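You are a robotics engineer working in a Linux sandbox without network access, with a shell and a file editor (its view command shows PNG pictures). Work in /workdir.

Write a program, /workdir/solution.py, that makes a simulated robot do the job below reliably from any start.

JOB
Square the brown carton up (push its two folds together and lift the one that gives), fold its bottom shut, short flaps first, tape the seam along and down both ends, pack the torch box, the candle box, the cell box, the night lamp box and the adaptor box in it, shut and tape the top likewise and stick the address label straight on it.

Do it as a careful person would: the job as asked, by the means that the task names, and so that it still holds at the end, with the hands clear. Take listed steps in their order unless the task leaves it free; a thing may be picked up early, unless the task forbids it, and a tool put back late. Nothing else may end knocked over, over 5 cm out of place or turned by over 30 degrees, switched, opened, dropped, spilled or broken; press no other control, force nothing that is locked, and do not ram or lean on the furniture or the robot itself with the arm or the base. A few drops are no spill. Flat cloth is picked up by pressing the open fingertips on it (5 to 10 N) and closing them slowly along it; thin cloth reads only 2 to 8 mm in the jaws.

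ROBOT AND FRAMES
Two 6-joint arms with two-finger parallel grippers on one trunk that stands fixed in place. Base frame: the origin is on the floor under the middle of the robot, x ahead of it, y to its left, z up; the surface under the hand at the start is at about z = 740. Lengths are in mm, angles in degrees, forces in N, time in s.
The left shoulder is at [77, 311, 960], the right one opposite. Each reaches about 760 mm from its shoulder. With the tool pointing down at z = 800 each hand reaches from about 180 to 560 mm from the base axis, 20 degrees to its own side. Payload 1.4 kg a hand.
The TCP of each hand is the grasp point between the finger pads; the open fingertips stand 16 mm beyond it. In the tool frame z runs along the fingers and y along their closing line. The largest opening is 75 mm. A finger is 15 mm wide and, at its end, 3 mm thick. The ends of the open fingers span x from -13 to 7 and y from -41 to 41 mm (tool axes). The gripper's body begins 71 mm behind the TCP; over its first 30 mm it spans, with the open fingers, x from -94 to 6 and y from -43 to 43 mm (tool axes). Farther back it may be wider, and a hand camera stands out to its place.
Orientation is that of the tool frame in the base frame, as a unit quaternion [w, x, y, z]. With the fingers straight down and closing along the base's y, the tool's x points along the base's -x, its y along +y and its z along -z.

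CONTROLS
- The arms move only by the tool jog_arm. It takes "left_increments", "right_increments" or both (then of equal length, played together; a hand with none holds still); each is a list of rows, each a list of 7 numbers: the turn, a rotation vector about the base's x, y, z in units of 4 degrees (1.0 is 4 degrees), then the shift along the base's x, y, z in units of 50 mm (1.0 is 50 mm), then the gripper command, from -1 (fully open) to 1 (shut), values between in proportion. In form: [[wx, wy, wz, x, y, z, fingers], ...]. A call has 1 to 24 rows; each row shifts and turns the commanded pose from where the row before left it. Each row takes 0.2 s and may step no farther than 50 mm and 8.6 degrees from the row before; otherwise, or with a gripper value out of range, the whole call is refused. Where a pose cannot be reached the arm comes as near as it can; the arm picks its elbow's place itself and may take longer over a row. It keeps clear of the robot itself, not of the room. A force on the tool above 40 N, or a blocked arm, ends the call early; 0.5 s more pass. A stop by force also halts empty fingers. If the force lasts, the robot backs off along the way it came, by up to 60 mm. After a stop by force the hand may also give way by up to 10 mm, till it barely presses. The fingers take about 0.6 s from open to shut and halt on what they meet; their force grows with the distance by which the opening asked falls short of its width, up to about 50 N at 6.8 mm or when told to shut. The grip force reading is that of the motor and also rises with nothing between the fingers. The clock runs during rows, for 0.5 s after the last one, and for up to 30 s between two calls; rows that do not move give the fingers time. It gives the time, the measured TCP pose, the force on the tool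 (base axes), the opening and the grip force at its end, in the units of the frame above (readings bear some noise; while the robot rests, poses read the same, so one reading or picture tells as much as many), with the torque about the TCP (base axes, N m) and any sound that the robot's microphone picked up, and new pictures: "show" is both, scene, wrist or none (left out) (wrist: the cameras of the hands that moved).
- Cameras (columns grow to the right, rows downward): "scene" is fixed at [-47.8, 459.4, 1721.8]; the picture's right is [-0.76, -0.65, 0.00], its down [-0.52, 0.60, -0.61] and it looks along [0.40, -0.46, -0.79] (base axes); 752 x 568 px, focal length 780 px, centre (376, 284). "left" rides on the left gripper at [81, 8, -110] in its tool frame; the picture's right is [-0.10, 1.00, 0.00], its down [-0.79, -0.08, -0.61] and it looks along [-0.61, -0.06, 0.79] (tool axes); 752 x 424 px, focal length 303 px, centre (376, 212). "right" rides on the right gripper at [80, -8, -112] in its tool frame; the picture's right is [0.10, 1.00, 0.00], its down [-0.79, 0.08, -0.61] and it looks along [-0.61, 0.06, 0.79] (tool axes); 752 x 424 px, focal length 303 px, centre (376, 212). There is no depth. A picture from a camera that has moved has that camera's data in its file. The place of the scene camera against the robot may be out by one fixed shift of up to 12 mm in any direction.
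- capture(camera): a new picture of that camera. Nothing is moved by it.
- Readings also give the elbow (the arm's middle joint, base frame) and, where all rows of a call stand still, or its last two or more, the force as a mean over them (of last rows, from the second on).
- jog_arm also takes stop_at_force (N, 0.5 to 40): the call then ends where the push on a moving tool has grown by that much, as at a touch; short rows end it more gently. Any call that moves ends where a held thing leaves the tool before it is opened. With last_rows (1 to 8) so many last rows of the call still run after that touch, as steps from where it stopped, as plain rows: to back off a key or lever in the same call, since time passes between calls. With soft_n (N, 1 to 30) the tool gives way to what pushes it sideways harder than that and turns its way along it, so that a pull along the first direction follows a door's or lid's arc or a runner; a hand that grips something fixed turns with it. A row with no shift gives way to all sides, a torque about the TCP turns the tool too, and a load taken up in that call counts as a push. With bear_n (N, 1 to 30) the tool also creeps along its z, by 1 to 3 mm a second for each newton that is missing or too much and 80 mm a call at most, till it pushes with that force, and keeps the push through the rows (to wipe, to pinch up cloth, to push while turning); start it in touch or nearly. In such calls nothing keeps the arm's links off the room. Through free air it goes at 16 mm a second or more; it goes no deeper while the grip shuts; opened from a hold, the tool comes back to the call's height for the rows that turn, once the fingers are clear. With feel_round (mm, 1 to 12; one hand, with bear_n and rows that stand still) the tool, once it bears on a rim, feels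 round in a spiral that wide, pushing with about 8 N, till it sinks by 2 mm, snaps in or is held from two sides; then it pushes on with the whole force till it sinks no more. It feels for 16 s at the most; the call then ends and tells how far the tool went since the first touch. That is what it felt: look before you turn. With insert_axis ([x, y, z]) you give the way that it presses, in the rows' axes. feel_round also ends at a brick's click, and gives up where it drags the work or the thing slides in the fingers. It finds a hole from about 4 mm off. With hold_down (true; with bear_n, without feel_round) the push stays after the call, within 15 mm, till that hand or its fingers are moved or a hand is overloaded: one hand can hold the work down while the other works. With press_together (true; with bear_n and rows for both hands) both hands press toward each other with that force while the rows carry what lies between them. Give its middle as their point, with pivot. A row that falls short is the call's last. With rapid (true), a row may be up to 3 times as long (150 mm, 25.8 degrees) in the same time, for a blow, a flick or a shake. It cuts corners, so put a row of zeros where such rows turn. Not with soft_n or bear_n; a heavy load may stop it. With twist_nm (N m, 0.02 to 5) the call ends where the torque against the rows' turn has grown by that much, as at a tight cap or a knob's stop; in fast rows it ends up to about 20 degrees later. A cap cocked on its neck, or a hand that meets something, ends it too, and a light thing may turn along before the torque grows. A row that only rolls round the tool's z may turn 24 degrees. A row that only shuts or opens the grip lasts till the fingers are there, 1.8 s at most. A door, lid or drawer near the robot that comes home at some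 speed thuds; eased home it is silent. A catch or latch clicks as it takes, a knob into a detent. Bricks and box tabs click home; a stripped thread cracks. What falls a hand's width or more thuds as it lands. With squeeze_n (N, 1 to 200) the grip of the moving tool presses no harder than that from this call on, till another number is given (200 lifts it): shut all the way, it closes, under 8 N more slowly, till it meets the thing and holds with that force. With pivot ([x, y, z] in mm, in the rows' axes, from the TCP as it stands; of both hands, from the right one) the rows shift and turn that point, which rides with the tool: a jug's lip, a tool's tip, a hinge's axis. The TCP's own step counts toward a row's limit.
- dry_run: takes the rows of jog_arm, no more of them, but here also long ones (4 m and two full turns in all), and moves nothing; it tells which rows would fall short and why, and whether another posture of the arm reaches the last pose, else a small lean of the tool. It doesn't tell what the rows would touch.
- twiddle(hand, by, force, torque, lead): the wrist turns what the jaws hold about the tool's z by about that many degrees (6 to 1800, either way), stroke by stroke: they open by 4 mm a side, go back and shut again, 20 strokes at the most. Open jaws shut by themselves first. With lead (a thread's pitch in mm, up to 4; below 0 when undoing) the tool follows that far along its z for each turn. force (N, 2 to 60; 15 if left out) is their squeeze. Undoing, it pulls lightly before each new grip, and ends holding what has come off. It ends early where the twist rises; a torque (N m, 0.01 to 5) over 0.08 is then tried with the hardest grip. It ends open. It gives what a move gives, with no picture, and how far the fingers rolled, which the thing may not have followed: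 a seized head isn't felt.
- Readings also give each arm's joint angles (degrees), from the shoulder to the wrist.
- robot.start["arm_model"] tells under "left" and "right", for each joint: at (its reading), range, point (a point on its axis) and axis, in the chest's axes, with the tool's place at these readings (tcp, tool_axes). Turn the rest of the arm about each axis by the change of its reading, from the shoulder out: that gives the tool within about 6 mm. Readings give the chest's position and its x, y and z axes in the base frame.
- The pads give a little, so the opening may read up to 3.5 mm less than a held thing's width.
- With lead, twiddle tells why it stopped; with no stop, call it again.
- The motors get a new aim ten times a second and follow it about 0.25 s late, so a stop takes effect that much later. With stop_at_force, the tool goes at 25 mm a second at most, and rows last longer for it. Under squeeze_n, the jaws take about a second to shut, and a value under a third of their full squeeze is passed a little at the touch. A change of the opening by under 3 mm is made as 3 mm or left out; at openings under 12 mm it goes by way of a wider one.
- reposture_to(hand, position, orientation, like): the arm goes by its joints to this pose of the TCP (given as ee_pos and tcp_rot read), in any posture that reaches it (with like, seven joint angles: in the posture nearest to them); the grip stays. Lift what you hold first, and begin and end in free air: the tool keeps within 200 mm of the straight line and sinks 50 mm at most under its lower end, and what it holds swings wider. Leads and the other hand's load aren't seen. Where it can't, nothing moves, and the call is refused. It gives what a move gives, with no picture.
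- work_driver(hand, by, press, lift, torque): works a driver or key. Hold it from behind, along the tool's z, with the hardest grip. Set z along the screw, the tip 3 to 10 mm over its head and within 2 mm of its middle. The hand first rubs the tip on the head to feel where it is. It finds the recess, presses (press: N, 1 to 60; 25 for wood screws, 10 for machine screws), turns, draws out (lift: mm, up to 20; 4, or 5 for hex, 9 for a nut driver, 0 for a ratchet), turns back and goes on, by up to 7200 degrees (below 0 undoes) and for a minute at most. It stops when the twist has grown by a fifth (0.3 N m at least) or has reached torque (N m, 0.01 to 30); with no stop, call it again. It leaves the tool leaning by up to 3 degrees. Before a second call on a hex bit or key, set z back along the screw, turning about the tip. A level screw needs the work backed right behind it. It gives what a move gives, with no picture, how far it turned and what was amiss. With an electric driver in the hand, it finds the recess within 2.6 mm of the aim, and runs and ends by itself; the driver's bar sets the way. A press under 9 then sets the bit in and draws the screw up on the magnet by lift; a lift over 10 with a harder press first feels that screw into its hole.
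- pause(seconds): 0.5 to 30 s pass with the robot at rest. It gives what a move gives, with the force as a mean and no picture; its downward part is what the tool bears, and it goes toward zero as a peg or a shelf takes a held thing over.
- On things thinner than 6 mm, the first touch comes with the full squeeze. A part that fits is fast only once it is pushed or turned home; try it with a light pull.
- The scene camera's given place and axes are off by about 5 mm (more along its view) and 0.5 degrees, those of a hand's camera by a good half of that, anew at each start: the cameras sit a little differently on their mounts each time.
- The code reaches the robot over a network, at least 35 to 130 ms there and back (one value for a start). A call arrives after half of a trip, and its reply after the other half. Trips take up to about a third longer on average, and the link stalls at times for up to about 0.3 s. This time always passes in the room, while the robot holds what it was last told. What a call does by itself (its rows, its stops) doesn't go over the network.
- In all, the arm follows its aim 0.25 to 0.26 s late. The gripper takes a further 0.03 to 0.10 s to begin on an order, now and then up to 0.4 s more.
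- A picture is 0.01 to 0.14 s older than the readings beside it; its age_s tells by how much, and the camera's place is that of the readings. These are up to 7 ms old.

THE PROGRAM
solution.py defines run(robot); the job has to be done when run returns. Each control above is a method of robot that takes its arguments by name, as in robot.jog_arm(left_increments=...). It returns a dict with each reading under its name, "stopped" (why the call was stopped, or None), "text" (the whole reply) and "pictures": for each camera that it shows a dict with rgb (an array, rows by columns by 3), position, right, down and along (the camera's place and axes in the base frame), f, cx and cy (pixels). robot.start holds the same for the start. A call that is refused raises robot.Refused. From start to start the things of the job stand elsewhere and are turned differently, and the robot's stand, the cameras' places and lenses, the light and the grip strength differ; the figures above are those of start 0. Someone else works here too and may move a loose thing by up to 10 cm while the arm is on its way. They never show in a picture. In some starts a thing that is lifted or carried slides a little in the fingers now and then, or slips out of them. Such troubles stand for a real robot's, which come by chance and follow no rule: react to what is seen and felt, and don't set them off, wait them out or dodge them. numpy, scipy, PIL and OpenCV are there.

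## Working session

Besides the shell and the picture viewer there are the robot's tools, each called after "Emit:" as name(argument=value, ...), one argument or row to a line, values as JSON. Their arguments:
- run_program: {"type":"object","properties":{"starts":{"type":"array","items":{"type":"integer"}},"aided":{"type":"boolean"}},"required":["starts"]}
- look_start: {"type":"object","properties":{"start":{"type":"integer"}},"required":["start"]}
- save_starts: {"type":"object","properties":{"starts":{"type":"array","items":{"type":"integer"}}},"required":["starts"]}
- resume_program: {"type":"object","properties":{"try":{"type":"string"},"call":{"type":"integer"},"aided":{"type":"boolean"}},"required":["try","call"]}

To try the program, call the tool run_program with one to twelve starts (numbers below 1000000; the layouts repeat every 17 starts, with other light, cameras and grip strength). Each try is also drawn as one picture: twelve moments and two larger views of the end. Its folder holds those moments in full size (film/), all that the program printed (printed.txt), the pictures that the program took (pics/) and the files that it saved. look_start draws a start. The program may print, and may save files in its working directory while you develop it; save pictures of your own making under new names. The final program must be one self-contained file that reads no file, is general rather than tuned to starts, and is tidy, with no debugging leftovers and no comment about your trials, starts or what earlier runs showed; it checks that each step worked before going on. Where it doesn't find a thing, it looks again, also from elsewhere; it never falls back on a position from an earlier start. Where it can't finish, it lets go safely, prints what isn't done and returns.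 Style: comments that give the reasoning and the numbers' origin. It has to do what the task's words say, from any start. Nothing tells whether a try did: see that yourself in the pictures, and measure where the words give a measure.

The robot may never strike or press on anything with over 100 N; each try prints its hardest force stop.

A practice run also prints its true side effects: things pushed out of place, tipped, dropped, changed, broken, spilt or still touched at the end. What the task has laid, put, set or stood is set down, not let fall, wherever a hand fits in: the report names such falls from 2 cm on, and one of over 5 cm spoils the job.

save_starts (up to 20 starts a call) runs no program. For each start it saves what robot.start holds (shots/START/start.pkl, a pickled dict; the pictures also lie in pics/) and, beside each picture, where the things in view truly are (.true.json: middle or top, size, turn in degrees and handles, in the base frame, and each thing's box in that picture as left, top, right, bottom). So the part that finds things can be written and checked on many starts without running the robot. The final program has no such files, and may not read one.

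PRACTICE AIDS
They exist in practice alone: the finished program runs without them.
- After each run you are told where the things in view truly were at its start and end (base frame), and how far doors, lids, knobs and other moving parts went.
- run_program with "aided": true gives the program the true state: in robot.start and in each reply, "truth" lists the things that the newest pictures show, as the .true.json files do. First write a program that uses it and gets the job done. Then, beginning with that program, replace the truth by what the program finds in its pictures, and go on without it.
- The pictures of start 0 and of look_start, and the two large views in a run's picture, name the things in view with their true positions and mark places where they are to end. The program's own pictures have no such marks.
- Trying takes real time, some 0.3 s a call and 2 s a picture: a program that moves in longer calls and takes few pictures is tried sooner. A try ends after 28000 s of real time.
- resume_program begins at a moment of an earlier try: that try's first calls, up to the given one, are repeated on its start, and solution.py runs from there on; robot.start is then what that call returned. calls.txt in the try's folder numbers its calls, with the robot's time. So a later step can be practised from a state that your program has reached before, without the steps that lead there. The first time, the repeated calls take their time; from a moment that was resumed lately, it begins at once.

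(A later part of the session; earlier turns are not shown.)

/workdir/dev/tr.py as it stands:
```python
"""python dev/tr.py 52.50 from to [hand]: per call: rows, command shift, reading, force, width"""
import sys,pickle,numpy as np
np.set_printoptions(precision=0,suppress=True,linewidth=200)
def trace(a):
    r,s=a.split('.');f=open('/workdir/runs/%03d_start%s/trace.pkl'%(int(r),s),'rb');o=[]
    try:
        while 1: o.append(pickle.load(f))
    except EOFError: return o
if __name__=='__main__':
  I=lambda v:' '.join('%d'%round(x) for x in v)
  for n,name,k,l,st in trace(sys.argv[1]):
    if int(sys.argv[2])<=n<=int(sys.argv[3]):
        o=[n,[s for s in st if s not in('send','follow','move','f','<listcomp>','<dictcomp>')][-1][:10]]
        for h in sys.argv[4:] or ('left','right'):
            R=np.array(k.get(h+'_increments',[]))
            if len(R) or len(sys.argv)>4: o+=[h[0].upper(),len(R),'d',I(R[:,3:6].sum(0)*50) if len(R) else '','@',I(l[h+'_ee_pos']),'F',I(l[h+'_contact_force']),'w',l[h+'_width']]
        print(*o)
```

```bash
cd /workdir && cat src/i_tape.py
```

```text
# ---------------------------------------------------------------------------------------------
# Taping. The gun is drawn toward the robot: up the far wall, along the seam, down the near wall.
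# A stage of that stroke is the roller's middle (along the seam, above the top) and the gun's pitch.
# ---------------------------------------------------------------------------------------------

TOP = DEPTH / 2 + 2                             # the shut flaps' outer face, from the middle
END = LENGTH / 2 + CARD + ROLLER_RADIUS         # the roller's middle when it touches an end wall
TIP_BACK = 140.0                                # the carton is drawn back by this as it tips over
HOLD = 22.0                                     # newtons; their friction on the table outdoes the gun's push
# The handle is held next to the roll, near the gun's balance point. The arm can make the stroke
# only with its camera over the roll, but can't turn that far to a gun that points away from it.
WORK_GRIP = shift(45, 0, -2) @ DOWN @ rz(180)
PLAIN_GRIP = shift(42, 0, -2) @ ry(-17) @ DOWN      # leaning, it reaches further
APPROACH = [(END + 25, 70, 85), (END + 25, 0, 85), (END + 12, -47, 85)]
ROUND_FAR_EDGE = [(END + 2, -12, 85), (END + 2, 12, 80), (104, 18, 75)]
SEAM = [(104, 72), (80, 72), (60, 72), (20, 62), (-25, 55), (-60, 55), (-85, 50), (-103, 45)]
ROUND_NEAR_EDGE = [(-103, 16, 45), (-END - 10, 16, 45), (-END - 12, -22, 45)]
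TEAR_OFF = [(-END - 25, -45, 56), (-END - 35, 20, 75), (-END - 35, 60, 75), (-END - 35, 100, 75)]


def gun_pose(top, along, height, pitch, skew=0, tilt=0):
    return top @ shift(along, 0, height) @ rz(skew) @ rx(tilt) @ ry(pitch) @ rx(90) @ shift(-ROLLER)


def work_place(bot, shape):
    """Where to stand a carton of this shape, so that it can be folded and taped; and balls that
    fill the room which it needs there."""
    level, shut = origin(grounded(shape, np.eye(4)))[2], shape.folded(range(4), 90)
    fixed, gun = bot.blocks("carton", *BOXES), fill(Gun(inverse(WORK_GRIP)).blocks(), 45)
    on_flaps = level > TABLE + DEPTH
    room = [block((0, 0, 0), (LENGTH + 20, WIDTH + 20, 40)),
            block((115, 0, 0), (80, WIDTH + 10, 40)) if on_flaps else block((0, 0, 20), (LENGTH + 90, 70, 40))]
    room = np.vstack([move_balls(raised(TABLE + 20 - level), fill(room, 40)), fill(shape.blocks()[1::3], 80)])

    def poses(rows):
        return shift(rows[..., 0], rows[..., 1], level) @ rz(rows[..., 2])

    def risk(rows):
        at = poses(rows)
        # Both arms reach all four flaps best in the middle, with the seam running ahead and right;
        # but the gun must not be drawn across the left arm.
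        total = 0.1 * (((rows - (425, 15, -32)) / (60, 60, 12)) ** 2).sum(-1) + crowding(bot, move_balls(at, room))
        total = total + nearness(place(inverse(at), ARM_BASE["left"])[..., 1] + 45, 15)
        total = total + nearness(bot.table_margin(place_all(at, 0.7 * corners(shape.blocks()))), 6)
        # The longest reach is to the far flap, or down into the carton when it stands upright.
        hand, tool = ("right", shift(105, 0, 135) @ rx(25)) if on_flaps else ("left", shift(10, 0, 40))
        total = total + nearness(bot.arm[hand].joints(at @ tool @ DOWN)[1], 10)
        for stage in APPROACH + [(60, 12, 72), (-60, 12, 55), (-END, -50, 45)] + TEAR_OFF[::3]:
            tool = gun_pose(at @ raised(TOP), *stage) @ WORK_GRIP
            total = total + bot.risk({"right": tool}, HANDLE[1], fixed, shut.but(pose=at).blocks(),
                                     {"right": gun}, alone=True, margin=4)
        return total

    goal = poses(choose(risk, (300, -150, -60), (520, 150, -10), "stand the carton"))
    return goal, move_balls(goal, room)


def cleared_place(bot, shape):
    goal, room = work_place(bot, shape)
    make_room(bot, room)
    return goal


def pick_gun(bot, grip):
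    """Take the gun by its handle and lift it. It must have been looked at."""
    right = bot.arm["right"]
    bot.hover("right", "gun", lambda gun: raised(55) @ gun.pose @ grip)
    tool = bot.things["gun"].pose @ grip
    bot.settle({"right": tool})
    if abs(bot.fingers("right", 0) - HANDLE[1]) > 6:
        raise Trouble("the gun's handle was missed")
    bot.things["gun"].pose = tool @ shift(0, origin(inverse(tool) @ right.pose)[1], 0) @ inverse(grip)
    bot.take("right", "gun", (vec(0, 0, GUN_WEIGHT), place(inverse(grip), GUN_BALANCE)))
    bot.move({"right": raised(45) @ tool}, speed=60, learn=0.7)


def put_gun(bot, pose):
    """Lay the gun down at this pose. The table takes its weight before the fingers open."""
    right = bot.arm["right"]
    tool = pose @ inverse(right.held.pose)
    bot.travel("right", raised(45) @ tool, 150)
    bot.settle({"right": raised(12) @ tool})
    bot.move({"right": tool}, speed=40)
    right.weight = NO_PUSH
    bot.relax("right")
    bot.move({"right": tool}, speed=40)
    bot.release("right")
    bot.move({"right": raised(65) @ tool}, speed=150)


def parking_place(bot):
    """A place for the held gun, out of the carton's way, where the hand can take either grip."""
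    blocks, gun = bot.blocks(), fill(Gun(np.eye(4)).blocks(), 45)
    carton, label = bot.things["carton"], bot.things["feeder"].pose
    needed = [(carton.pose @ shift(30, 0, 0), vec(170, 110, 150)), (label @ shift(-80, 0, 0), vec(60, 40, 80))]

    def poses(rows):
        return shift(rows[..., 0], rows[..., 1], GUN_LEVEL) @ rz(rows[..., 2])

    def risk(rows):
        at = poses(rows)
        balls = move_balls(at, gun)
        total = nearness(gaps(balls, blocks).min(-1) - 5, 6) + 0.3 * nearness(gaps(balls, needed).min(-1), 30)
        return total + nearness(bot.table_margin(place_all(at, vec([50, 130, 235], 0, 0))), 10) + sum(
            bot.risk({"right": at @ grip}, FULL_OPENING, blocks, alone=True) for grip in (PLAIN_GRIP, WORK_GRIP))

    return poses(choose(risk, (240, -640, -140), (520, -150, 120), "lay the gun down", 900))


def topple(bot, gun):
    """Push a gun that stands on edge over onto its side, by the top of its roll."""
    way = -gun.pose[:3, 2]
    frame = shift(place(gun.pose, ROLL)) @ rz(atan2(way[1], way[0]))

    def tools(row):
        return [touching(frame @ rx(row[..., 0]) @ ry(-row[..., 1]) @ rz(row[..., 2]) @ DOWN, place(frame, point), way)[0]
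                for point in ((-50, 0, 80), (-45, 0, 38), (0, 0, 46), (60, 0, 48), (50, 0, 80))]

    def risk(rows):
        return sum(bot.risk({"right": tool}, 0, bot.blocks("gun") + gun.blocks() * (i < 2))
                   for i, tool in enumerate(tools(rows))) + 0.05 * ((rows[:, 1] - 20) / 20) ** 2

    first, *push = tools(choose(risk, (-40, 0, -180), (40, 50, 180), "push the gun over"))
    bot.travel("right", first, opening=0)
    bot.move({"right": push}, speed=40)
    gun.pose = levelled(shift(70 * way) @ gun.pose, GUN_LEVEL)


def find_gun(bot):
    """Look at the gun, and lay it on its side again if a fall has left it standing."""
    for _ in range(3):
        gun = bot.look("gun", ["right"])
        if gun.pose[2, 2] > 0.7:
            return gun
        topple(bot, gun)
    raise Trouble("the gun does not lie on its side")


def take_gun(bot):
    """Take the gun for work, first turning it on the table if the wrist can't turn to it."""
    gun = find_gun(bot)
    if bot.gun_home is None or bot.risk({"right": gun.pose @ WORK_GRIP}, FULL_OPENING, bot.blocks("gun")) > 1.5:
        pick_gun(bot, PLAIN_GRIP)
        if bot.gun_home is None:
            bot.gun_home = bot.picked_from
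        put_gun(bot, parking_place(bot))
    pick_gun(bot, WORK_GRIP)


def park_gun(bot, attempt):
    if bot.arm["right"].held:
        put_gun(bot, parking_place(bot))
    else:
        find_gun(bot)


def return_gun(bot, attempt):
    gun = find_gun(bot)
    if bot.risk({"right": gun.pose @ PLAIN_GRIP}, FULL_OPENING, bot.blocks("gun")) > 1.5:
        pick_gun(bot, WORK_GRIP)
        put_gun(bot, parking_place(bot))
    pick_gun(bot, PLAIN_GRIP)
    put_gun(bot, bot.gun_home)
    bot.glance("gun", ["right", "scene"])
    if norm(place(bot.things["gun"].pose, ROLL) - place(bot.gun_home, ROLL)) > 20:
        raise Trouble("the gun is not back in its place")


class Stroke:
    """One strip of tape over the carton's upper seam. The roller lays tape only while it lies flat
    on the card, and then the tape is heard to rip off the roll. After 8 cm in the air it snaps."""

    def __init__(self, bot, tilt):
        self.bot, self.arm, carton = bot, bot.arm["right"], bot.things["carton"]
        self.top, self.drag, self.hold, self.torn = levelled(carton.pose) @ raised(TOP), 2.0, None, False
        self.skew, self.tilt = carton.corner - 90, tilt     # to lie flat on the end walls; on the top

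    def tool(self, along, height, pitch):
        skew = np.interp(height, (-10, 10), (self.skew + np.sign(along), 0))    # a push twists it by 1 degree
        return gun_pose(self.top, along, height, pitch, skew, self.tilt) @ inverse(self.arm.held.pose)

    def gun(self):
        return inverse(self.top) @ self.arm.pose @ self.arm.held.pose

    def go(self, stages, ahead=0.0, down=0.0, learn=0.0):
        """True if tape has come off the roll."""
        poses, before = {"right": [self.tool(*stage) for stage in stages]}, len(self.bot.heard)
        pushes = {"right": (rotate(self.top, (ahead, 0, -down)), place(self.arm.held.pose, ROLLER))}
        if self.hold:   # the left hand takes half of the level push, or the carton would tip
            pose, spot = self.hold(0)
            poses["left"], pushes["left"] = [pose] * len(stages), (rotate(self.top, (-ahead / 2, 0, -HOLD)), spot)
        self.bot.move(poses, pushes, 60, learn)
        log("   ", stages[-1], place(self.gun(), ROLLER), np.degrees(-self.gun()[2, 2]), self.bot.heard[before:].replace("heard: ", ""))  # DEBUG
        self.torn |= "snap" in self.bot.heard[before:] and stages[-1][1] > -40     # lower down, it is long enough
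        return "rip" in self.bot.heard[before:]

    def roll_wall(self, end, heights, pitch):
        """Roll along the far wall (`end` 1) or the near one (-1). False if no tape would stick."""
        square = self.skew
        for force, self.skew in ((5.5, square), (6.5, square + 3.5), (6.5, square - 3.5), (7.5, square)):
            self.go([(end * (END + 12), heights[0], pitch)], learn=1)
            if any([self.go([(end * (END - 2) - 2, height, pitch)], -end * force) for height in heights][end < 0:]):
                return True
            self.go([(end * (END + 12), heights[-1], pitch)])
        return False

    def roll_seam(self, stages):
        """Roll with 8 N, pulling harder where the unwinding tape holds the gun back."""
        for along, pitch in stages:
            self.go([(along, ROLLER_RADIUS, pitch)], -self.drag, 8)
            self.drag = np.clip(self.drag + 0.12 * (place(self.gun(), ROLLER)[0] - along), -2, 6)

    def plan_hold(self, low, high, opening, stages):
        """How the left hand bears on the top, clear of the gun at these stages.
        A row is its place (along, across), its tilt, its turn, its lean and its roll."""
        bot, walls = self.bot, self.bot.things["carton"].folded(range(4), 90).blocks()

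        def touch(row, height=0):
            attitude = self.top @ rx(-row[..., 2]) @ rz(row[..., 3]) @ ry(-row[..., 4]) @ rz(row[..., 5]) @ DOWN
            return touching(attitude, place(self.top, vec(row[..., 0], row[..., 1], height)), DOWNWARD, opening)

        def risk(rows):
            left, total = touch(rows)[0], 0.02 * ((rows[:, 2:5] / 40) ** 2).sum(-1)
            upper_arm = bot.arm["left"].balls(bot.arm["left"].joints(left)[0], opening)[..., UPPER_ARM, :]
            for tool in [self.tool(*stage) for stage in stages]:
                total = total + bot.risk({"left": left, "right": tool}, {"left": opening, "right": HANDLE[1]},
                                         bot.blocks("carton"), walls, {"right": self.arm.load})
                # The handle's tail sways by 2 cm.
                total = total + 0.5 * nearness(gap_between(upper_arm, move_balls(tool, self.arm.load)) - 5, 12)
            return total

        return partial(touch, choose(risk, low, high, "hold the carton"))

    def hold_flaps(self):
        """The left fingers press one long flap down each, which also keeps the carton from sliding."""
        bot = self.bot
        hold = self.plan_hold((-70, 0, 0, -35, 10, 0), (-40, 0, 0, 35, 50, 0), FULL_OPENING,
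                              [APPROACH[2], (60, 12, 72)])
        bot.travel("left", hold(75)[0], opening=FULL_OPENING)
        bot.confirm_carton()
        bot.settle({"left": hold(58)[0]}, 2.5)
        for height, force in ((35, 5), (18, 10), (0, HOLD)):
            bot.press("left", hold(height), force)
        log("  hold", place(inverse(self.top) @ bot.arm["left"].pose, hold(0)[1])); peek(bot)  # DEBUG
        if place(inverse(self.top) @ bot.arm["left"].pose, hold(0)[1])[2] > 12:
            raise Trouble("the flaps won't go down")
        bot.things["carton"].flaps[UPPER], self.hold = 90, hold

    def hold_aside(self):
        """Once the roller holds the flaps, the left hand moves aside to let it pass."""
        self.bot.move({"left": self.hold(30)[0]}, speed=150)
        self.hold = self.plan_hold((-20, 55, 0, 0, 0, -90), (80, 55, 55, 0, 45, 90), 0,
                                   [(60, 12, 72), (-40, 12, 55), ROUND_NEAR_EDGE[1], (-END - 12, -45, 45)])
        self.bot.travel("left", self.hold(25)[0], opening=0)
        for force in (0, HOLD):
            self.bot.press("left", self.hold(0), force)

    def run(self):
        """True if the strip went on in one piece."""
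        bot = self.bot
        bot.travel("right", self.tool(*APPROACH[0]), 150)
        bot.check_hold("right", CAMERA_ERRORS, 15)
        self.go(APPROACH[1:2], learn=0.9)
        self.hold_flaps()
        if not self.roll_wall(1, (-47, -26, -5), 85):
            raise Trouble("the tape does not stick")
        self.torn = False
        self.go(ROUND_FAR_EDGE)     # under load the soft wrist would shoot over the edge
        self.roll_seam(SEAM[:3])
        peek(bot); log("  truth tilt", bot.robot.T.get("red tape gun", {}).get("tilt"))  # DEBUG
        self.hold_aside()
        self.roll_seam(SEAM[3:])
        peek(bot); log("  truth tilt", bot.robot.T.get("red tape gun", {}).get("tilt"))  # DEBUG
        self.go(ROUND_NEAR_EDGE, learn=1)
        whole = self.roll_wall(-1, (-20, -35, -50), 45) and not self.torn
        peek(bot)  # DEBUG
        for stage in TEAR_OFF:
            self.go([stage])
        bot.move({"left": self.hold(40)[0]}, speed=150)
        return whole


def tape_seam(bot, attempt):
    back_to_work(bot, attempt)
    take_gun(bot)
    carton = bot.things["carton"]
    bot.look("carton", ["left"], carton_freedom(3, 10), [carton.folded((LEFT, RIGHT), angle) for angle in (52, 90)])
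    whole = Stroke(bot, (0, 0, 2.5, -2.5)[attempt]).run()
    bot.rest("left")
    if not whole:
        raise Trouble("the tape has a gap")
```

```bash
cd /workdir && cat dev/sim.py && cat dev/build.py && cat dev/lib.py && cat dev/rp.py && cat dev/gl.py
```

```text
"""offline planning check: python dev/sim.py LAYOUT... [--to N] ; perfect robot, vision = expectation. log in /tmp/sim_N.txt"""
import sys,time,pickle,json,glob,traceback,builtins
exec(open('/workdir/dev/lib.py').read());exec(compile(open('/workdir/src/z_run.py').read(),'z_run','exec'));exec(open('/workdir/dev/data.py').read());exec('def explain'+open('/workdir/dev/dbg.py').read().split('def explain')[1].split('\n#--')[0])
from multiprocessing import Pool
def log(*a): builtins.print(*[round(float(x),1) if isinstance(x,(float,np.floating)) else x for x in a],file=OUT,flush=True)
peek=judge=lambda *a,**k:None
class R:
    class Refused(Exception): pass
    def __init__(s,st): s.start=st;s.s={k:v for k,v in st.items() if k.startswith(('left_','right_'))};s.s.update(text='heard: rip',stopped=None);s.t=0;s.n=0;s.T={};s.pics=0
    def jog_arm(s,**k):
        for h in HANDS:
            for r in k.get(h+'_increments',[]):
                assert norm(np.array(r[3:6]))<=1 and norm(np.array(r[:3]))*4<=8.6
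                s.s[h+'_ee_pos']=np.array(s.s[h+'_ee_pos'])+np.array(r[3:6])*50;s.s[h+'_tcp_rot']=np.roll((Rotation.from_rotvec(np.array(r[:3])*4,degrees=True)*Rotation.from_quat(np.roll(s.s[h+'_tcp_rot'],-1))).as_quat(),1);n=len(k[h+'_increments'])
        s.t+=.6+.2*n;s.n+=1;return dict(s.s)
    def reposture_to(s,**k): return dict(s.s)
    def pause(s,seconds): s.t+=seconds;return dict(s.s)
def pin_ledge(b,bed,row): b.move({"left":pin(bed,row,0,4)[0]});return 0
Arm.lead=lambda s,q,p:0*q
FRICTION*=0
class W(Watcher):
    def view(s,n): s.robot.pics+=1
    def glance(s,n,c,*a,**k): s.robot.pics+=len(c);return True
    def check_hold(s,h,c,n): s.robot.pics+=len(c)
    def read(s,r):
        super().read(r)
        for a in s.arm.values(): a.width=max(a.opening,getattr(a,'block',0))
    def fingers(s,h,o,*a,**k):
        f=sys._getframe(1);s.arm[h].block=0 if o else {'pick_gun':lambda:19,'pick_box':lambda:f.f_locals['box'].size[1]}.get(f.f_code.co_name,lambda:1)()
        return super().fingers(h,o,*a,**k)
    def move(s,poses,*a,**k):
        for h,p in poses.items():
            q,m=s.arm[h].joints(np.reshape(p,(-1,4,4)))
            if m.min()<1: log('!! IK',sys._getframe(1).f_code.co_name,sys._getframe(1).f_lineno,h,q[m.argmin()],m.min())
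        return super().move(poses,*a,**k)
def world(i):
    st=pickle.load(open(f'/workdir/shots/{i}/start.pkl','rb'));b=W(R(st))
    for h in HANDS: b.cameras[h].mount=View(b.cameras[h],st['pictures'][h],b.arm).mount
    P={n:t.pose for n,t in pickle.load(open(f'/tmp/040_start{i}.pkl','rb'))[0].items()} if not os.path.exists(f'/workdir/dev/lay/{i}.pkl') else pickle.load(open(f'/workdir/dev/lay/{i}.pkl','rb'))
    b.things={n:Carton(p,2.) if n=='carton' else Box(n,p) if n in BOXES else globals()[n+'_at'](p) for n,p in P.items()};return b
def opt(k,d): return int(sys.argv[sys.argv.index(k)+1]) if k in sys.argv else d
def one(i):
    global OUT;OUT=open(f'/tmp/sim_{i}.txt','w');t0=time.time();k0=opt('--from',0);b=pickle.load(open(f'/tmp/sim_{i}_{k0}.pkl','rb')) if k0 else world(i);end='ok'
    try:
        for k,(n,f,_) in list(enumerate(STEPS))[k0:opt('--to',99)]:
            log('==',k,n,'t=%.0f cpu=%.0f'%(b.robot.t,time.time()-t0));f(b,0);pickle.dump(b,open(f'/tmp/sim_{i}_{k+1}.pkl','wb'))
    except Trouble as e: end=f'{k} {n}: {e}'
    except Exception: end=traceback.format_exc()[-700:]
    L=open(f'/tmp/sim_{i}.txt').read().split('\n');bad=[re.sub(r'\[.*\]','',l).strip()[5:]+' ('+L[j+1].strip()[4:90]+')' if 'plan' in l else l[:90] for j,l in enumerate(L) if '!!' in l or ' risk ' in l and float(l.split()[-1])>opt('--over',8)/10]
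    builtins.print(i,end,'sim %.0fs calls %d pics %d cpu %.0fs'%(b.robot.t,b.robot.n,b.robot.pics,time.time()-t0),*['\n     '+x for x in bad],flush=True)
import re
if __name__=='__main__': Pool(2).map(one,[int(a) for a in sys.argv[1].split(',')],1)
"""python dev/build.py final | debug [--to K] [--tries N] [--resume RUN K] [extra.py]"""
import sys,glob,re,base64,pickle
A=sys.argv[1:];src=''.join(open(f).read() for f in sorted(glob.glob('/workdir/src/[a-z]_*.py')))
def opt(k,d): return A[A.index(k)+1] if k in A else d
if A[0]=='final': src=''.join(l for l in src.splitlines(True) if '# DEBUG' not in l)
else:
    S=None;first=0
    if '--resume' in A:
        run,first=A[A.index('--resume')+1:][:2];b=open(f'/workdir/runs/{run}/state_{first}.pkl','rb').read();S=base64.b64encode(b);print('resume at call',pickle.loads(b)['n'])
    src+='\n'+open('/workdir/dev/dbg.py').read()+f"\ndef run(robot): debug_run(robot,{first},{opt('--to',99)},{S!r},{opt('--tries',9)})\n"
    for a in A:
        if a.endswith('.py'): src+=open('/workdir/dev/'+a).read()
compile(src,'s','exec');open('/workdir/solution.py','w').write(src)
import glob
for f in sorted(glob.glob('/workdir/src/[a-y]_*.py')): exec(compile(open(f).read(),f,'exec'))
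np.set_printoptions(precision=1,suppress=True,linewidth=170)
"""helpers: bot_at('52.41',step) -> bot with that step's state; goto(bot,run,n) sets readings of call n"""
import sys;_A=sys.argv;sys.argv=['x'];__name__='x';exec(open('/workdir/dev/gl.py').read());exec(open('/workdir/dev/tr.py').read());sys.argv=_A
np.set_printoptions(precision=1,suppress=True,linewidth=200)
def bot_at(run,n):
    """state at the last glance before call n, readings of call n"""
    g=[g for g in glances(runname(run)) if g[0]<=n][-1];l=[t for t in trace(run) if t[0]<=n][-1][3]
    b=Watcher(FR(l));restore(b,g[3]);b.read(dict(l,text=''));return b
"""replay glances: python dev/gl.py 47.5:307,310 ... (draws /tmp/m.png) | 47.5 [name-part] (all, no drawing; prints only bad ones)"""
import sys
exec(open('/workdir/dev/lib.py').read());exec(open('/workdir/dev/dbg.py').read().split('\n#--')[0]);exec(open('/workdir/dev/data.py').read())
LINES=[];log=lambda *a:LINES.append(' '.join(str(round(float(x),1) if isinstance(x,(float,np.floating)) else x) for x in a))
def runname(a): r,s=a.split('.');return '%03d_start%s'%(int(r),s)
def glances(run):
    f=open(f'/workdir/runs/{run}/glances.pkl','rb');o=[]
    try:
        while 1: o.append(pickle.load(f))
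    except EOFError: return o
def replay_bot(run,g,S):
    n,name,cams,st=g[:4];ss=[S[n+1+i] for i in range(len(cams))]
    r=FR(ss[0]['last']);b=Watcher(r);restore(b,st);r.T=truths([s for k,s in S.items() if k<=n+len(cams)]);r.n=n+len(cams);V=[]
    def view(c):
        s=[s for s in ss if s['camera']==c][0];V.append(View(b.cameras[c],dict(s['pic'],rgb=rgb(s)),b.arm));return V[-1]
    b.view=view;return b,V,ss
def unpack(v):
    if isinstance(v,tuple) and v and v[0]=='thing':
        o=object.__new__(globals()[v[1]]);vars(o).update(v[2]);return o
    return [unpack(x) for x in v] if isinstance(v,list) else v
if __name__=='__main__':
  ims=[];parts=[a for a in sys.argv[1:] if not a[0].isdigit()]
  for a in [a for a in sys.argv[1:] if a[0].isdigit()]:
    run=runname(a.split(':')[0]);S={s['n']:s for s in shots(run)};want=[int(k) for k in a.split(':')[1].split(',')] if ':' in a else None;P=[]
    for g in glances(run):
        n,name,cams=g[:3]
        if want and n+len(cams) not in want or parts and not any(p in name for p in parts): continue
        b,V,ss=replay_bot(run,g,S);args=unpack(g[4]) if len(g)>4 else [carton_freedom(6,15)]*(name=='carton')
        got=[];_j=judge;judge=lambda b,n,t:(got.append(t),_j(b,n,t));ok=b.glance(name,cams,*args);judge=_j;P.append(got[-1].proof)
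        if want or not ok or P[-1]<.78: print(a.split(':')[0],ok,' '.join(LINES[-1].split())[:170])
        if want:
            fit([got[-1]],[args[0] if args else SLIDES],V,b.blocks(name,'table'),(4,));k=1 if name in('carton',) else 2 if name=='gun' else 2.2
            draw(V,ss,'/tmp/g.png',len(V),k,(400,330));im=cv2.imread('/tmp/g.png');ims+=[i for i in np.split(im,im.shape[1]//400,1) if i.any()]
    if not want: print(a,len(P),np.round(np.percentile(P,(0,10,50)),2).tolist() if P else '')
  if ims: sheet(ims,4)
```

```bash
cd /workdir && cat src/d_things.py src/e_plan.py src/g_watch.py
```

```text
# ---------------------------------------------------------------------------------------------
# The things of the job, each made of blocks. Their sizes are those of the real things.
# ---------------------------------------------------------------------------------------------

TABLE, TABLE_SIZE = 740.0, vec(700, 930, 1)
LENGTH, WIDTH, DEPTH, FLAP, CARD = 220.0, 150.0, 102.0, 75.0, 3.5   # from crease to crease
FAR, LEFT, NEAR, RIGHT = range(4)       # the carton's sides, counted round its z from its +x
UPPER, LOWER = range(2)
BOXES = {"torch box": (125, 38, 38), "candle box": (130, 46, 30), "cell box": (68, 48, 24),
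         "night lamp box": (75, 50, 40), "adaptor box": (66, 50, 40)}
BOX_COLOURS = dict(zip(BOXES, ("black", "white", "orange", "blue", "green")))
LABEL, LABEL_LEVEL = vec(114, 76, 0.3), TABLE + 75
BOARD_LEAN, BOARD_LEVEL = 30.0, TABLE + 133

# The tape gun lies on its side. Its origin is the middle of the handle; x runs toward the roller.
GUN_LEVEL = TABLE + 29
HANDLE = vec(128, 19.5, 31)
ROLL, ROLL_RADIUS, HUB_RADIUS = vec(129.3, 26.3, 0), 54.0, 37.0
ROLLER, ROLLER_RADIUS = vec(234.2, -33.2, 0), 12.0
GUN_WEIGHT, GUN_BALANCE = 4.0, vec(135, 15, 0)


def block(middle, size):
    return shift(middle), vec(*size) / 2


# The robot's own deck, mast and arm mounts, which it refuses to touch.
BODY = [block((0, 0, 832), (330, 900, 66)), block((0, 0, 1300), (80, 80, 900)),
        block((60, 300, 930), (100, 100, 120)), block((60, -300, 930), (100, 100, 120))]


class Thing:
    """A rigid thing, made of the blocks `parts`. In a picture it is found by its `marks` and
    measured by the outline of its `skin`, both lists of (colour, block), and by its `rims`, which
    are circles (middle, radius)."""

    hand = None

    def __init__(self, pose, parts, skin=(), marks=(), rims=()):
        self.pose, self.parts, self.skin, self.marks, self.rims = pose, parts, skin, marks, rims

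    def blocks(self):
        return [(self.pose @ pose, half) for pose, half in self.parts]

    def looks(self):
        return [(colour, (self.pose @ pose, half)) for colour, (pose, half) in self.skin]

    def but(self, **changes):
        other = copy.deepcopy(self)
        vars(other).update(changes)
        return other

    def away_from(self, other):
        """How far it lies from another copy of itself, at the corner that differs most."""
        return norm(corners(self.blocks()) - corners(other.blocks())).max()

    def tumbled(self):
        """The other ways in which it could lie here after a mishap."""
        return []

    def varied(self, by):
        """A copy, shifted (three numbers) and turned (three more) about its origin, or in the axes
        of the hand that holds it."""
        axes = shift(origin(self.pose)) if self.hand is None else self.hand
        return self.but(pose=axes @ twist(by) @ inverse(axes) @ self.pose)


class Box(Thing):
    """One of the boxes to pack. Its `size` is taken along the axes of its pose."""

    def __init__(self, name, pose, size=None):
        self.name, self.size, colour = name, vec(*BOXES[name]) if size is None else size, BOX_COLOURS[name]
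        body, lid = block((0, 0, 0), self.size), block(self.size * (0, 0, 0.5), self.size * (1, 1, 0.01))
        # The white box's sides are as grey as the table, and the black one is known by its print.
        shown = lid if colour == "white" else body
        super().__init__(pose, [body], [(colour, shown)], [("yellow" if colour == "black" else colour, shown)])

    def reframed(self, turn):
        """The same box, described in axes that are turned by right angles."""
        return Box(self.name, self.pose @ turn, np.abs(rotate(inverse(turn), self.size)))

    def tumbled(self):
        sizes = [self.size[list(order)] for order in ((0, 1, 2), (0, 2, 1), (2, 1, 0))]
        return [Box(self.name, levelled(self.pose, TABLE + size[2] / 2), size) for size in sizes]


class Gun(Thing):
    def __init__(self, pose):
        handle, hub = block((4, 0, 0), HANDLE), block(ROLL + (0, 0, 24), (52, 52, 2))
        roll = [(shift(ROLL) @ rz(angle), vec(47, 27, 28)) for angle in (0, 60, 120)]
        rims = [(middle + (0, 0, 25), radius)
                for middle, radius in ((ROLL, ROLL_RADIUS), (ROLL, HUB_RADIUS), (ROLLER, ROLLER_RADIUS))]
        super().__init__(pose, [handle, block(ROLLER + (-18, 10, 0), (60, 44, 56))] + roll,
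                         [("red", handle)], [("red", handle), ("red", hub)], rims)

    def tumbled(self):
        """It can also stand on any two of handle, roll and roller."""
        turns = [np.eye(4)] + [rx(90) @ rz(7), rx(-90) @ rz(-21.5), rx(-90) @ rz(45)]
        return [Gun(grounded(self, levelled(self.pose) @ turn)) for turn in turns]


def label_at(pose):
    sheet = block((0, 0, 0), LABEL)
    return Thing(pose, [sheet], [("white", sheet)])


def feeder_at(pose):
    """The label feeder. Its origin is the middle of the label, which sticks out toward -x."""
    label, body = block((0, 0, 0), LABEL), block((32, 0, -38), (109, 113, 74))
    return Thing(pose, [label, body], [("white", label), ("black", body)])


def board_at(pose):
    """The leaflet that leans at the back of the table."""
    sheet = ry(BOARD_LEAN), vec(2, 420, 297) / 2
    return Thing(pose, [sheet], [("white", sheet)])


def table_at(pose):
    """The table's top. Its parts are the spaces to keep out of: the strip at its back where spares
    are kept, the wall behind it, and what stands on the benches to its left and right."""
    border = [b for s in (-1, 1) for b in (block((335 * s, 0, 0), (30, 930, 1)), block((0, 450 * s, 0), (700, 30, 1)))]
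    return Thing(pose, [block((260, 0, 30), (180, 930, 60)), block((400, 0, 300), (100, 2000, 600)),
                        block((0, 700, 35), (700, 400, 70)), block((0, 840, 100), (700, 400, 200)),
                        block((230, 700, 130), (240, 440, 260)), block((50, -740, 125), (600, 400, 250))],
                 [("grey", block((0, 0, 0), TABLE_SIZE))], [("grey", strip) for strip in border])


class Carton(Thing):
    """A tube of four walls with a flap at both ends of each.

    The origin is the tube's middle, z its axis and x the way of the seams. `corner` is the angle
    between the walls; `flaps[level, side]` is 0 in line with the wall and 90 when shut."""

    def __init__(self, pose, corner=90.0):
        super().__init__(pose, [])
        self.corner, self.flaps = corner, np.zeros((2, 4))

    def wall(self, side):
        """The frame on the middle of a wall's inner face, with x pointing outward."""
        half_turn = self.pose @ rz(180 * (side // 2))
        if side in (FAR, NEAR):
            return half_turn @ shift(LENGTH / 2, 0, 0) @ rz(self.corner - 90)
        return half_turn @ shift(vec(cos(self.corner), sin(self.corner), 0) * WIDTH / 2) @ rz(90)

    def flap(self, side, level=UPPER, angle=None):
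        """The frame on a flap's crease, with z running up the flap."""
        angle = self.flaps[level, side] if angle is None else angle
        crease = DEPTH / 2 - (4 if side in (FAR, NEAR) else 0)    # short flaps lie under long ones
        return self.wall(side) @ rx(180 * level) @ shift(0, 0, crease) @ ry(-angle)

    def panel(self, side, level=None):
        """The block of a wall or, given a level, of a flap."""
        span = WIDTH if side in (FAR, NEAR) else LENGTH
        if level is None:
            return self.wall(side) @ shift(CARD / 2, 0, 0), vec(CARD, span, DEPTH) / 2
        span -= 2 * CARD if side in (FAR, NEAR) else 0
        return self.flap(side, level) @ shift(CARD / 2, 0, FLAP / 2), vec(CARD, span, FLAP) / 2

    def blocks(self, without=()):
        return [self.panel(side, level) for side in range(4) for level in (None, UPPER, LOWER)
                if (side, level) not in without]

    def looks(self):
        return [("brown", panel) for panel in self.blocks()]

    def varied(self, by):
        """The seventh number changes the corner, and eight more change the flaps."""
        other = super().varied(by)
        other.corner, other.flaps = self.corner + by[6], self.flaps + np.reshape(by[7:], (2, 4))
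        # The wall that it may be lying on stays where it is.
        other.pose = other.but(corner=self.corner).wall(RIGHT) @ inverse(other.wall(RIGHT)) @ other.pose
        return other

    def bed(self):
        """When it lies on a long wall: the frame on the table under that wall's middle, with the
        upper flaps toward -x and the far wall toward -y."""
        return self.wall(RIGHT) @ shift(CARD, 0, 0) @ ry(-90) @ rz(180)

    def lying(self, bed, corner):
        other = self.but(pose=np.eye(4), corner=corner)
        return other.but(pose=bed @ inverse(other.bed()))

    def folded(self, sides, angle):
        other = self.but()
        other.flaps[UPPER, list(sides)] = angle
        return other

    def tumbled(self):
        tipped = [self.pose @ turn(angle) for turn in (rx, ry) for angle in (90, -90)]
        return [self.folded((LEFT, RIGHT), 10)] + [self.but(pose=grounded(self, pose)) for pose in tipped
                                                   if abs(pose[2, 2] + self.pose[2, 2] - 1) < 0.5]


def grounded(thing, pose):
    """The pose, raised or lowered until the thing just touches the table."""
    return raised(TABLE - corners(thing.but(pose=pose).blocks())[..., 2].min(-1)) @ pose


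def fill(blocks, spacing):
    """Balls spread through the blocks, about `spacing` apart."""
    balls = []
    for pose, half in blocks:
        radius = np.clip(half.min(), 5, spacing / 2)
        inner = np.maximum(half - 0.7 * radius, 0) * (half > radius)
        grid = np.meshgrid(*[np.linspace(-i, i, int(np.ceil(2 * i / spacing)) + 1) for i in inner])
        balls.append(move_balls(pose, vec(*grid, radius).reshape(-1, 4)))
    return np.vstack(balls)


def corners(blocks):
    signs = vec(*np.meshgrid(*[(-1, 1)] * 3)).reshape(-1, 3)
    return np.concatenate([place_all(pose, signs * half) for pose, half in blocks], -2)


# ---------------------------------------------------------------------------------------------
# Planning. A step fixes where the fingertips go; how the hand leans and rolls there is searched
# for. Every near miss adds to a risk, which reaches 1 where something would touch.
# ---------------------------------------------------------------------------------------------

MOST_RISK = 4.0
STRETCHED = 34.0        # with its elbow bent by less, the arm strays from its command
DOWNWARD = vec(0, 0, -1)
FINGER_COUNT = 2 * len(FINGER)
HAND_COUNT = FINGER_COUNT + len(PALM)
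UPPER_ARM = slice(HAND_COUNT, HAND_COUNT + len(ARM[0][1]))
ARM_COUNT = HAND_COUNT + sum(len(balls) for _, balls in ARM)


def nearness(gap, scale):
    return np.exp(np.minimum(-np.asarray(gap, float) / scale, 200))


def sparse(balls):
    """Fewer balls for the fingers, enough to keep two arms apart."""
    return np.concatenate([balls[..., :FINGER_COUNT:3, :], balls[..., FINGER_COUNT:, :]], -2)


def near(blocks, balls):
    """Those of the blocks that any of the balls may come close to."""
    low, high = (f(balls[..., :3].reshape(-1, 3), 0) for f in (np.min, np.max))
    return [(pose, half) for pose, half in blocks
            if pose.ndim > 2 or norm(origin(pose) - np.clip(origin(pose), low, high)) < norm(half) + 70]


def least(risk, low, high, samples=300, rounds=7):
    """The least risk that is found between the bounds, and its row of numbers."""
    row, merit = search(lambda rows: -np.log(risk(rows) + 1e-6), low, high, samples, rounds)
    return np.exp(-merit), row


def choose(risk, low, high, what, samples=300, rounds=7):
    """The least risky row of numbers between the bounds. A poor one is searched for again."""
    found = []
    for effort in (1, 2, 3):
        found.append(least(risk, low, high, samples * effort, rounds * effort))
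        value, row = min(found, key=lambda pair: pair[0])
        if value < 0.5 * effort:
            break
    if value > 0.4 or what not in ("move the arm", "look"): log("  plan", what, row, "risk %.2f" % value)  # DEBUG
    if value > 0.4: explain(risk, row)  # DEBUG
    if value > MOST_RISK:
        raise Trouble("no room to " + what)
    return row


def touching(attitude, point, way, opening=0):
    """The pose of this attitude in which the fingertips, coming along `way`, touch the point;
    and where they do, in the tool frame."""
    attitude = shift(-origin(attitude)) @ attitude
    balls = hand_balls(opening)[[0, 2, 5, len(FINGER), len(FINGER) + 2, len(FINGER) + 5]]
    ahead = rotate(inverse(attitude), way)
    share = np.exp(ahead @ balls[:, :3].T + balls[:, 3])
    mean = share / share.sum(-1, keepdims=True) @ balls
    spot = mean[..., :3] + mean[..., 3:] * ahead
    return shift(point) @ attitude @ shift(-spot), spot


def raised(height):
    return shift(0, 0, height)


def between(start, end, share):
    """The pose that lies this share of the way from one pose to another."""
    turn = twist(np.r_[0, 0, 0, share * rotation_vector(end @ inverse(start))])
    return shift(origin(start) + share * (origin(end) - origin(start))) @ turn @ shift(-origin(start)) @ start


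class Planner(Motion):
    """Motion that keeps clear of the things on the table."""

    def __init__(self, robot):
        super().__init__(robot)
        self.things = {}
        self.picked_from = self.gun_home = self.work_pose = None

    def blocks(self, *without):
        return [b for name, thing in self.things.items() if name not in without for b in thing.blocks()]

    def carried(self):
        return [(arm.pose @ pose, half) for arm in self.arm.values() if arm.held for pose, half in arm.held.blocks()]

    def balls(self, hand):
        arm = self.arm[hand]
        return arm.balls(arm.q, arm.width, arm.load)

    def arm_risk(self, balls, blocks, touched=()):
        """The risk for one arm among blocks. Only the fingers may meet those that are `touched`."""
        gap, body = gaps(balls, near(blocks, balls)), gaps(balls[..., FINGER_COUNT:, :], BODY)
        body[..., UPPER_ARM.start - FINGER_COUNT:UPPER_ARM.stop - FINGER_COUNT] = 100
        gap[..., FINGER_COUNT:] = np.minimum(gap[..., FINGER_COUNT:], body)
        rest = balls[..., FINGER_COUNT:ARM_COUNT, :]
        rest = np.minimum(gaps(rest, touched), rest[..., 2] - rest[..., 3] - TABLE)
        gap[..., FINGER_COUNT:ARM_COUNT] = np.minimum(gap[..., FINGER_COUNT:ARM_COUNT], rest)
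        # The scales grow with the error in where each part truly is.
        parts = np.split(gap, [FINGER_COUNT, HAND_COUNT, ARM_COUNT], -1)
        return sum(nearness(p.min(-1), scale) for p, scale in zip(parts, (2, 4, 7, 5)) if p.size)

    def refusal(self, joints, opening, pushes={}, alone=False):
        """The risk that the robot won't go there. It judges the commands, not the true poses."""
        total, balls = 0, []
        for hand, arm in self.arm.items():
            if hand in joints:
                q = joints[hand] + arm.lead(joints[hand], pushes.get(hand, NO_PUSH))
< truncated lines 325-370 >
... apart, most = gap_between(sparse(ends), other).min(), np.tile(vec(35, 45, 45, 60, 45, 60), 2)
        if risk(0 * most) < 0.15:
            return way(0 * most)[1:]
        # Cubes make the search try small bulges most.
        row = choose(lambda rows: risk(rows**3 * most), -np.ones(12), np.ones(12), "move the arm", 150, 5)
        return way(row**3 * most)[1:]

    def travel(self, hand, goal, speed=240.0, opening=None):
        """Go to a pose through free air. Fingers that are near something only shut at the end."""
        arm = self.arm[hand]
        opening = arm.opening if opening is None else opening
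        if opening > arm.opening or gaps(self.balls(hand)[:FINGER_COUNT], self.blocks()).min() > 30:
            arm.opening = opening
        for _ in range(3):
            self.relax(hand)
            done = self.follow({hand: self.way_to(hand, arm.joints(goal)[0])}, speed=speed, learn=0.7)
            if done or norm(origin(arm.pose) - origin(goal)) < 20:
                if arm.opening != opening:
                    self.fingers(hand, opening)
                return
        raise Trouble("the arm was stopped on its way")

    def take(self, hand, name, weight=NO_PUSH):
        """From now on the thing rides with the hand; `arm.held` has its pose in the tool frame."""
        arm, thing = self.arm[hand], self.things.pop(name)
        self.picked_from = thing.pose
        arm.holds, arm.held, arm.weight = name, thing.but(pose=inverse(arm.pose) @ thing.pose), weight

    def release(self, hand, opening=FULL_OPENING):
        arm = self.arm[hand]
        self.things[arm.holds] = arm.held.but(pose=grounded(arm.held, levelled(arm.pose @ arm.held.pose)))
        arm.holds, arm.held, arm.weight = None, None, NO_PUSH
        self.fingers(hand, opening)

    def press(self, hand, touch, force, speed=60.0):
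        """Bear down with the fingertips; `touch` is what `touching` gives."""
        self.move({hand: touch[0]}, {hand: (vec(0, 0, -force), touch[1])}, speed)



# ---------------------------------------------------------------------------------------------
# Keeping track of things. All are found once; each is measured again just before it is touched.
# ---------------------------------------------------------------------------------------------

# Joint angles from which a hand sees the table. Each joint varies widely, so its error shows.
SURVEY = ((-10, 0, 75, 75, 100, -65), (10, 15, 60, 70, 85, -95), (60, -15, 120, 65, 130, -90),
          (65, 15, 85, 70, 120, -100), (65, 0, 100, 70, 145, 0), (45, 10, 70, 75, 80, 75),
          (65, 20, 75, 55, 105, 105), (0, 20, 95, 45, 30, 100), (-20, -5, 105, 55, 25, 90))
REST = (-20, -10, 90, 76, 62, -42)      # high up and to the side, looking at the middle
# Until the table has been seen, the arms keep above all that could stand on it or beside it.
UNSEEN = [block((500, 0, 790), (700, 1600, 120)), block((760, 0, 880), (400, 1600, 280)),
          block((500, 720, 830), (700, 400, 200)), block((500, -780, 850), (700, 400, 300))]
SLIDES = vec(50, 50, 0, 0, 0, 20)       # how a thing on the table may differ from what is expected
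PROVEN = 0.7                            # a wrongly placed outline meets edges along 0.6 of it at most


def carton_freedom(corner=6.0, flaps=6.0, tilt=0.7):
    return np.r_[50, 50, 2 * tilt, tilt, tilt, 20, corner, np.broadcast_to(flaps, 4), [4 * tilt] * 4]


FLAT = carton_freedom(0, 0, 0)


class Watcher(Planner):
    """A planner that learns from pictures where the things are."""

    def __init__(self, robot):
        super().__init__(robot)
        self.cameras = {name: Camera(name) for name in CAMERA_ERRORS}

    def view(self, name):
        view = View(self.cameras[name], self.robot.capture(camera=name)["pictures"][name], self.arm)
        self.cameras[name].mount = view.mount
        return view

    def rest(self, *hands):
        for hand in hands:
            if np.abs(self.arm[hand].q - REST).max() > 5:
                self.travel(hand, self.arm[hand].tool_pose(REST))
            if not self.arm[hand].anchored:
                self.anchor(hand)

    def table_margin(self, points, pose=None):
        """How far all of the points lie inside the table's edges."""
        local = place_all(inverse(self.things["table"].pose if pose is None else pose), points)
        return (TABLE_SIZE / 2 - np.abs(local))[..., :2].min((-1, -2))

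    def tour(self, again):
        self.things = {"unseen": Thing(np.eye(4), UNSEEN)}
        self.rest(*HANDS)
        views = []
        for hand in HANDS:
            for q in SURVEY:
                self.travel(hand, self.arm[hand].tool_pose(q + again * vec(-8, -3, -2, 0, -8, 0)), opening=0)
                views.append(self.view(hand))
            self.rest(hand)
        return views + [self.view("scene")]

    def calibrate(self, names, views, reaches):
        """Measure these things together with the errors of the arms and cameras."""
        things = fit([self.things[name] for name in names], [FLAT] + [SLIDES] * (len(names) - 1),
                     views, self.blocks("table", *names), reaches, calibrate=True)
        self.things.update(zip(names, things))
        for hand, arm in self.arm.items():
            errors = self.cameras[hand].errors
            arm.base, arm.offset = Linkage(hand, errors[BASE]).base, errors[JOINTS]

    def find_table(self, views):
        """The wall behind it and the floor before it are greyish too, so its edges decide."""
        points = corners(self.things["carton"].blocks())

        def possible(poses):    # under the carton, and in front of the robot's foot
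            return (self.table_margin(points, poses) > -20) & (origin(poses)[..., 0] - TABLE_SIZE[0] / 2 > 90)

        def best(tables):
            return max((fit([table], [SLIDES], views, BODY, (20, 5))[0] for table in tables), key=lambda t: t.proof)

        table = best(find(table_at(shift(570, y, TABLE)), views, (170, 120), 6, possible) for y in (-280, -100, 80))
        poses = table.pose @ shift(np.arange(-420, 421, 35), 0, 0)
        self.things["table"] = best([table] + [table.but(pose=pose) for pose in poses if possible(pose)])

    def survey(self, attempt=0):
        """Find everything. The flat carton, large and of known size, serves as a calibration chart."""
        views = self.tour(attempt)
        for camera in self.cameras.values():
            camera.grey = np.median(np.vstack([v.table_shades() for v in views if v.camera is camera]), 0)
        flat = Carton(np.eye(4)).lying(shift(400, 0, TABLE), 2.0)
        self.things = {"carton": find(flat, views, (220, 300), 60)}
        self.calibrate(["carton"], views, (60, 25, 8, 4))
        self.find_table(views)
        table = self.things["table"].pose @ shift(0, 0, -TABLE)
        wanted = {"gun": Gun(table @ shift(0, 0, GUN_LEVEL)),
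                  "feeder": feeder_at(table @ shift(0, 0, LABEL_LEVEL)),
                  "board": board_at(table @ shift(0, 0, BOARD_LEVEL))}
        wanted.update({name: Box(name, table @ raised(TABLE + size[2] / 2)) for name, size in BOXES.items()})
        for name, thing in wanted.items():
            self.things[name] = self.locate(name, [thing], views, SLIDES, TABLE_SIZE[:2] / 2,
                                            90 if name in BOXES else 45)
        self.calibrate(["carton"] + [name for name in ("gun", "feeder", *BOXES)
                                     if self.things[name].proof > PROVEN], views, (6, 4))
        missing = [name for name, thing in self.things.items() if thing.proof < PROVEN and name != "table"]
        if missing:
            raise Trouble("not found: " + ", ".join(missing))

    def locate(self, name, guesses, views, freedom, reach, turn):
        """The best fitting of the guesses, taken as they are or moved to where their colour shows."""
        others, found, tried = self.blocks(name, "table") + self.carried(), [], []

        def untried(poses):
            return gaps(vec(*origin(poses).T, 0), others + tried) > 10

        def proof():
            return max([thing.proof for thing in found], default=0)

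        for guess in guesses:
            if np.max(reach) < 200 and proof() < 0.85:
                found += fit([guess], [freedom], views, others, (20, 7, 4))
        for enough in (0.85, 0.75, PROVEN, PROVEN):
            spots = []
            for guess in guesses:
                if proof() < enough:
                    rough = find(guess, views, reach, turn, untried)
                    found += fit([rough], [freedom], views, others, (30, 10, 4))
                    spots.append(block(origin(rough.pose), (30, 30, 30)))
            tried += spots
        return max(found, key=lambda thing: thing.proof)

    def in_sight(self, hand, tools, opening, points, blocks):
        """The share of the points that the hand's camera would see from each of the tool poses."""
        mount = self.cameras[hand].mount
        eyes = origin(tools @ mount)[..., None, :]
        rays, distances = unit(points - eyes), norm(points - eyes)
        local = rays @ (tools @ mount)[..., :3, :3]
        seen = (np.abs(local[..., :2]) < local[..., 2:] * (1.1, 0.62)).all(-1)    # the picture's edges
        seen &= depth_along(eyes, rays, blocks) > distances
        other = sparse(self.balls(OTHER[hand])) + (0, 0, 0, 15)
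        for balls in (move_balls(tools, hand_balls(opening)[:-7] + (0, 0, 0, 4)), other):
            centres = balls[..., :3] - eyes
            along = rays @ np.swapaxes(centres, -1, -2)
            aside = (norm(centres) ** 2 - balls[..., 3] ** 2)[..., None, :] - along**2
            seen &= ~((aside < 0) & (along > 0) & (along < distances[..., None])).any(-1)
        return seen.mean(-1)

    def face(self, hand, points, hiding, distance, elsewhere=False):
        """Take a hand to where its camera sees the points, from about that far."""
        arm, blocks, middle = self.arm[hand], self.blocks(), points.mean(0)
        mount = self.cameras[hand].mount
        bearing, eye = atan2(*(middle - origin(arm.base))[1::-1]), origin(arm.pose @ mount)

        def tools(rows):
            swing, lean, roll, across, down, far = np.moveaxis(rows, -1, 0)
            target = place(mount, unit(vec(across, down, 1)) * far[..., None] * distance)
            return shift(middle) @ rz(bearing + swing) @ ry(-lean) @ DOWN @ rz(roll) @ shift(-target)

        def risk(rows):
            poses = tools(rows)
            sight = unit(middle - origin(poses @ mount))
            # Seen aslant and from the hand's own side, walls and flaps show their height.
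            cost = 2 * (1 - self.in_sight(hand, poses, 0, points, hiding))
            cost += norm(sight - unit(vec(0.45, 0.5 * MIRROR[hand], -0.75))) ** 2
            cost += 0.3 * (rows[:, 5] - 1) ** 2 + 0.03 * norm(arm.joints(poses)[0] - arm.q) / 60
            cost += elsewhere * np.exp(-norm(origin(poses @ mount) - eye) / 100)
            return 0.15 * cost + self.risk({hand: poses}, 0, blocks, margin=25)

        row = choose(risk, (-70, -10, -110, -0.8, -0.55, 0.7), (70, 80, 110, 0.8, 0.1, 1.4), "look", 300, 6)
        log("  view", hand, "%.2f" % self.in_sight(hand, tools(row), 0, points, hiding), origin(tools(row) @ mount) - middle, arm.joints(tools(row))[0].round())  # DEBUG
        self.travel(hand, tools(row), opening=0)

    def glance(self, name, cameras, freedom=SLIDES, guesses=(), reach=130, turn=45):
        """Measure a thing from where the cameras are now. False if it doesn't show well enough."""
        views = [self.view(camera) for camera in cameras]
        thing = self.locate(name, [self.things[name], *guesses], views, freedom, reach, turn)
        if name == "carton" and freedom[7] >= 10:
            thing, = fit([find_flaps(thing, views)], [freedom], views, self.blocks(name, "table") + self.carried(), (7, 4))
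        good = thing.proof > PROVEN and thing.doubt[:2].max() < 3
        judge(self, name, thing)  # DEBUG
        if good:
            self.things[name] = thing
        return good

    def hover(self, hand, name, pose_for, opening=FULL_OPENING):
        """Go to a pose next to a thing, and make sure that nobody has moved it meanwhile."""
        planned = self.things[name]
        for _ in range(2):
            before = self.things[name]
            self.travel(hand, pose_for(before), opening=opening)
            if not self.glance(name, [hand, "scene"]):
                self.look(name, [hand])
                break
            if self.things[name].away_from(planned) > 35:   # the grip has to be planned anew
                break
            if self.things[name].away_from(before) < 12:
                return
        raise Trouble("the %s has been moved" % name)

    def confirm_carton(self):
        """With the hands about to touch the carton, make sure that nobody has moved it meanwhile."""
        before = self.things["carton"]
        if self.glance("carton", CAMERA_ERRORS, carton_freedom(1, 2)) and self.things["carton"].away_from(before) > 12:
            raise Trouble("the carton has been moved")
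        self.things["carton"] = before

    def check_hold(self, hand, cameras, noticeable):
        """Measure how the held thing sits in the fingers. It can only slide and turn along the pads."""
        arm, views = self.arm[hand], [self.view(camera) for camera in cameras]
        gripped = arm.held.but(pose=arm.pose @ arm.held.pose, hand=arm.pose)
        unmoved, seen = (fit([gripped], [vec(5, 1, 5, 0.7, turn, 0.7)], views, self.blocks("table"), reaches)[0]
                         for turn, reaches in ((0.3, (5,)), (6, (20, 8, 4))))
        slid = inverse(arm.pose) @ seen.pose @ inverse(arm.held.pose); log("  held", arm.holds, origin(slid), rotation_vector(slid), seen.away_from(gripped)); judge(self, arm.holds, seen); gripped.proof = unmoved.proof; judge(self, arm.holds, gripped)  # DEBUG
        if unmoved.proof < min(PROVEN, seen.proof - 0.12) and seen.proof > 0.6 and seen.away_from(gripped) > noticeable:
            arm.held.pose = inverse(arm.pose) @ seen.pose
            log("  !! hold corrected")  # DEBUG

    def look(self, name, hands, freedom=SLIDES, guesses=()):
        """Go and measure a thing. If it isn't where it should be, look from elsewhere and wider."""
        thing, hiding = self.things[name], self.blocks(name, "table")
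        points = np.random.default_rng(0).permutation(corners(thing.blocks()))[:24]
        distance = 160 + 0.7 * norm(np.ptp(points, axis=0))
        for again in range(4):
            for hand in hands:
                self.face(hand, points, hiding, distance + 50 * again, elsewhere=again > 0)
            shapes = [*guesses, *thing.tumbled()] if again else guesses
            leaning = np.pad(again * vec(0, 0, 2, 3, 3), (0, len(freedom) - 5))
            if self.glance(name, (*hands, "scene"), freedom + leaning, shapes, 130 + 60 * again**2, 45 + 45 * again):
                return self.things[name]
        raise Trouble("the %s can't be found" % name)
```

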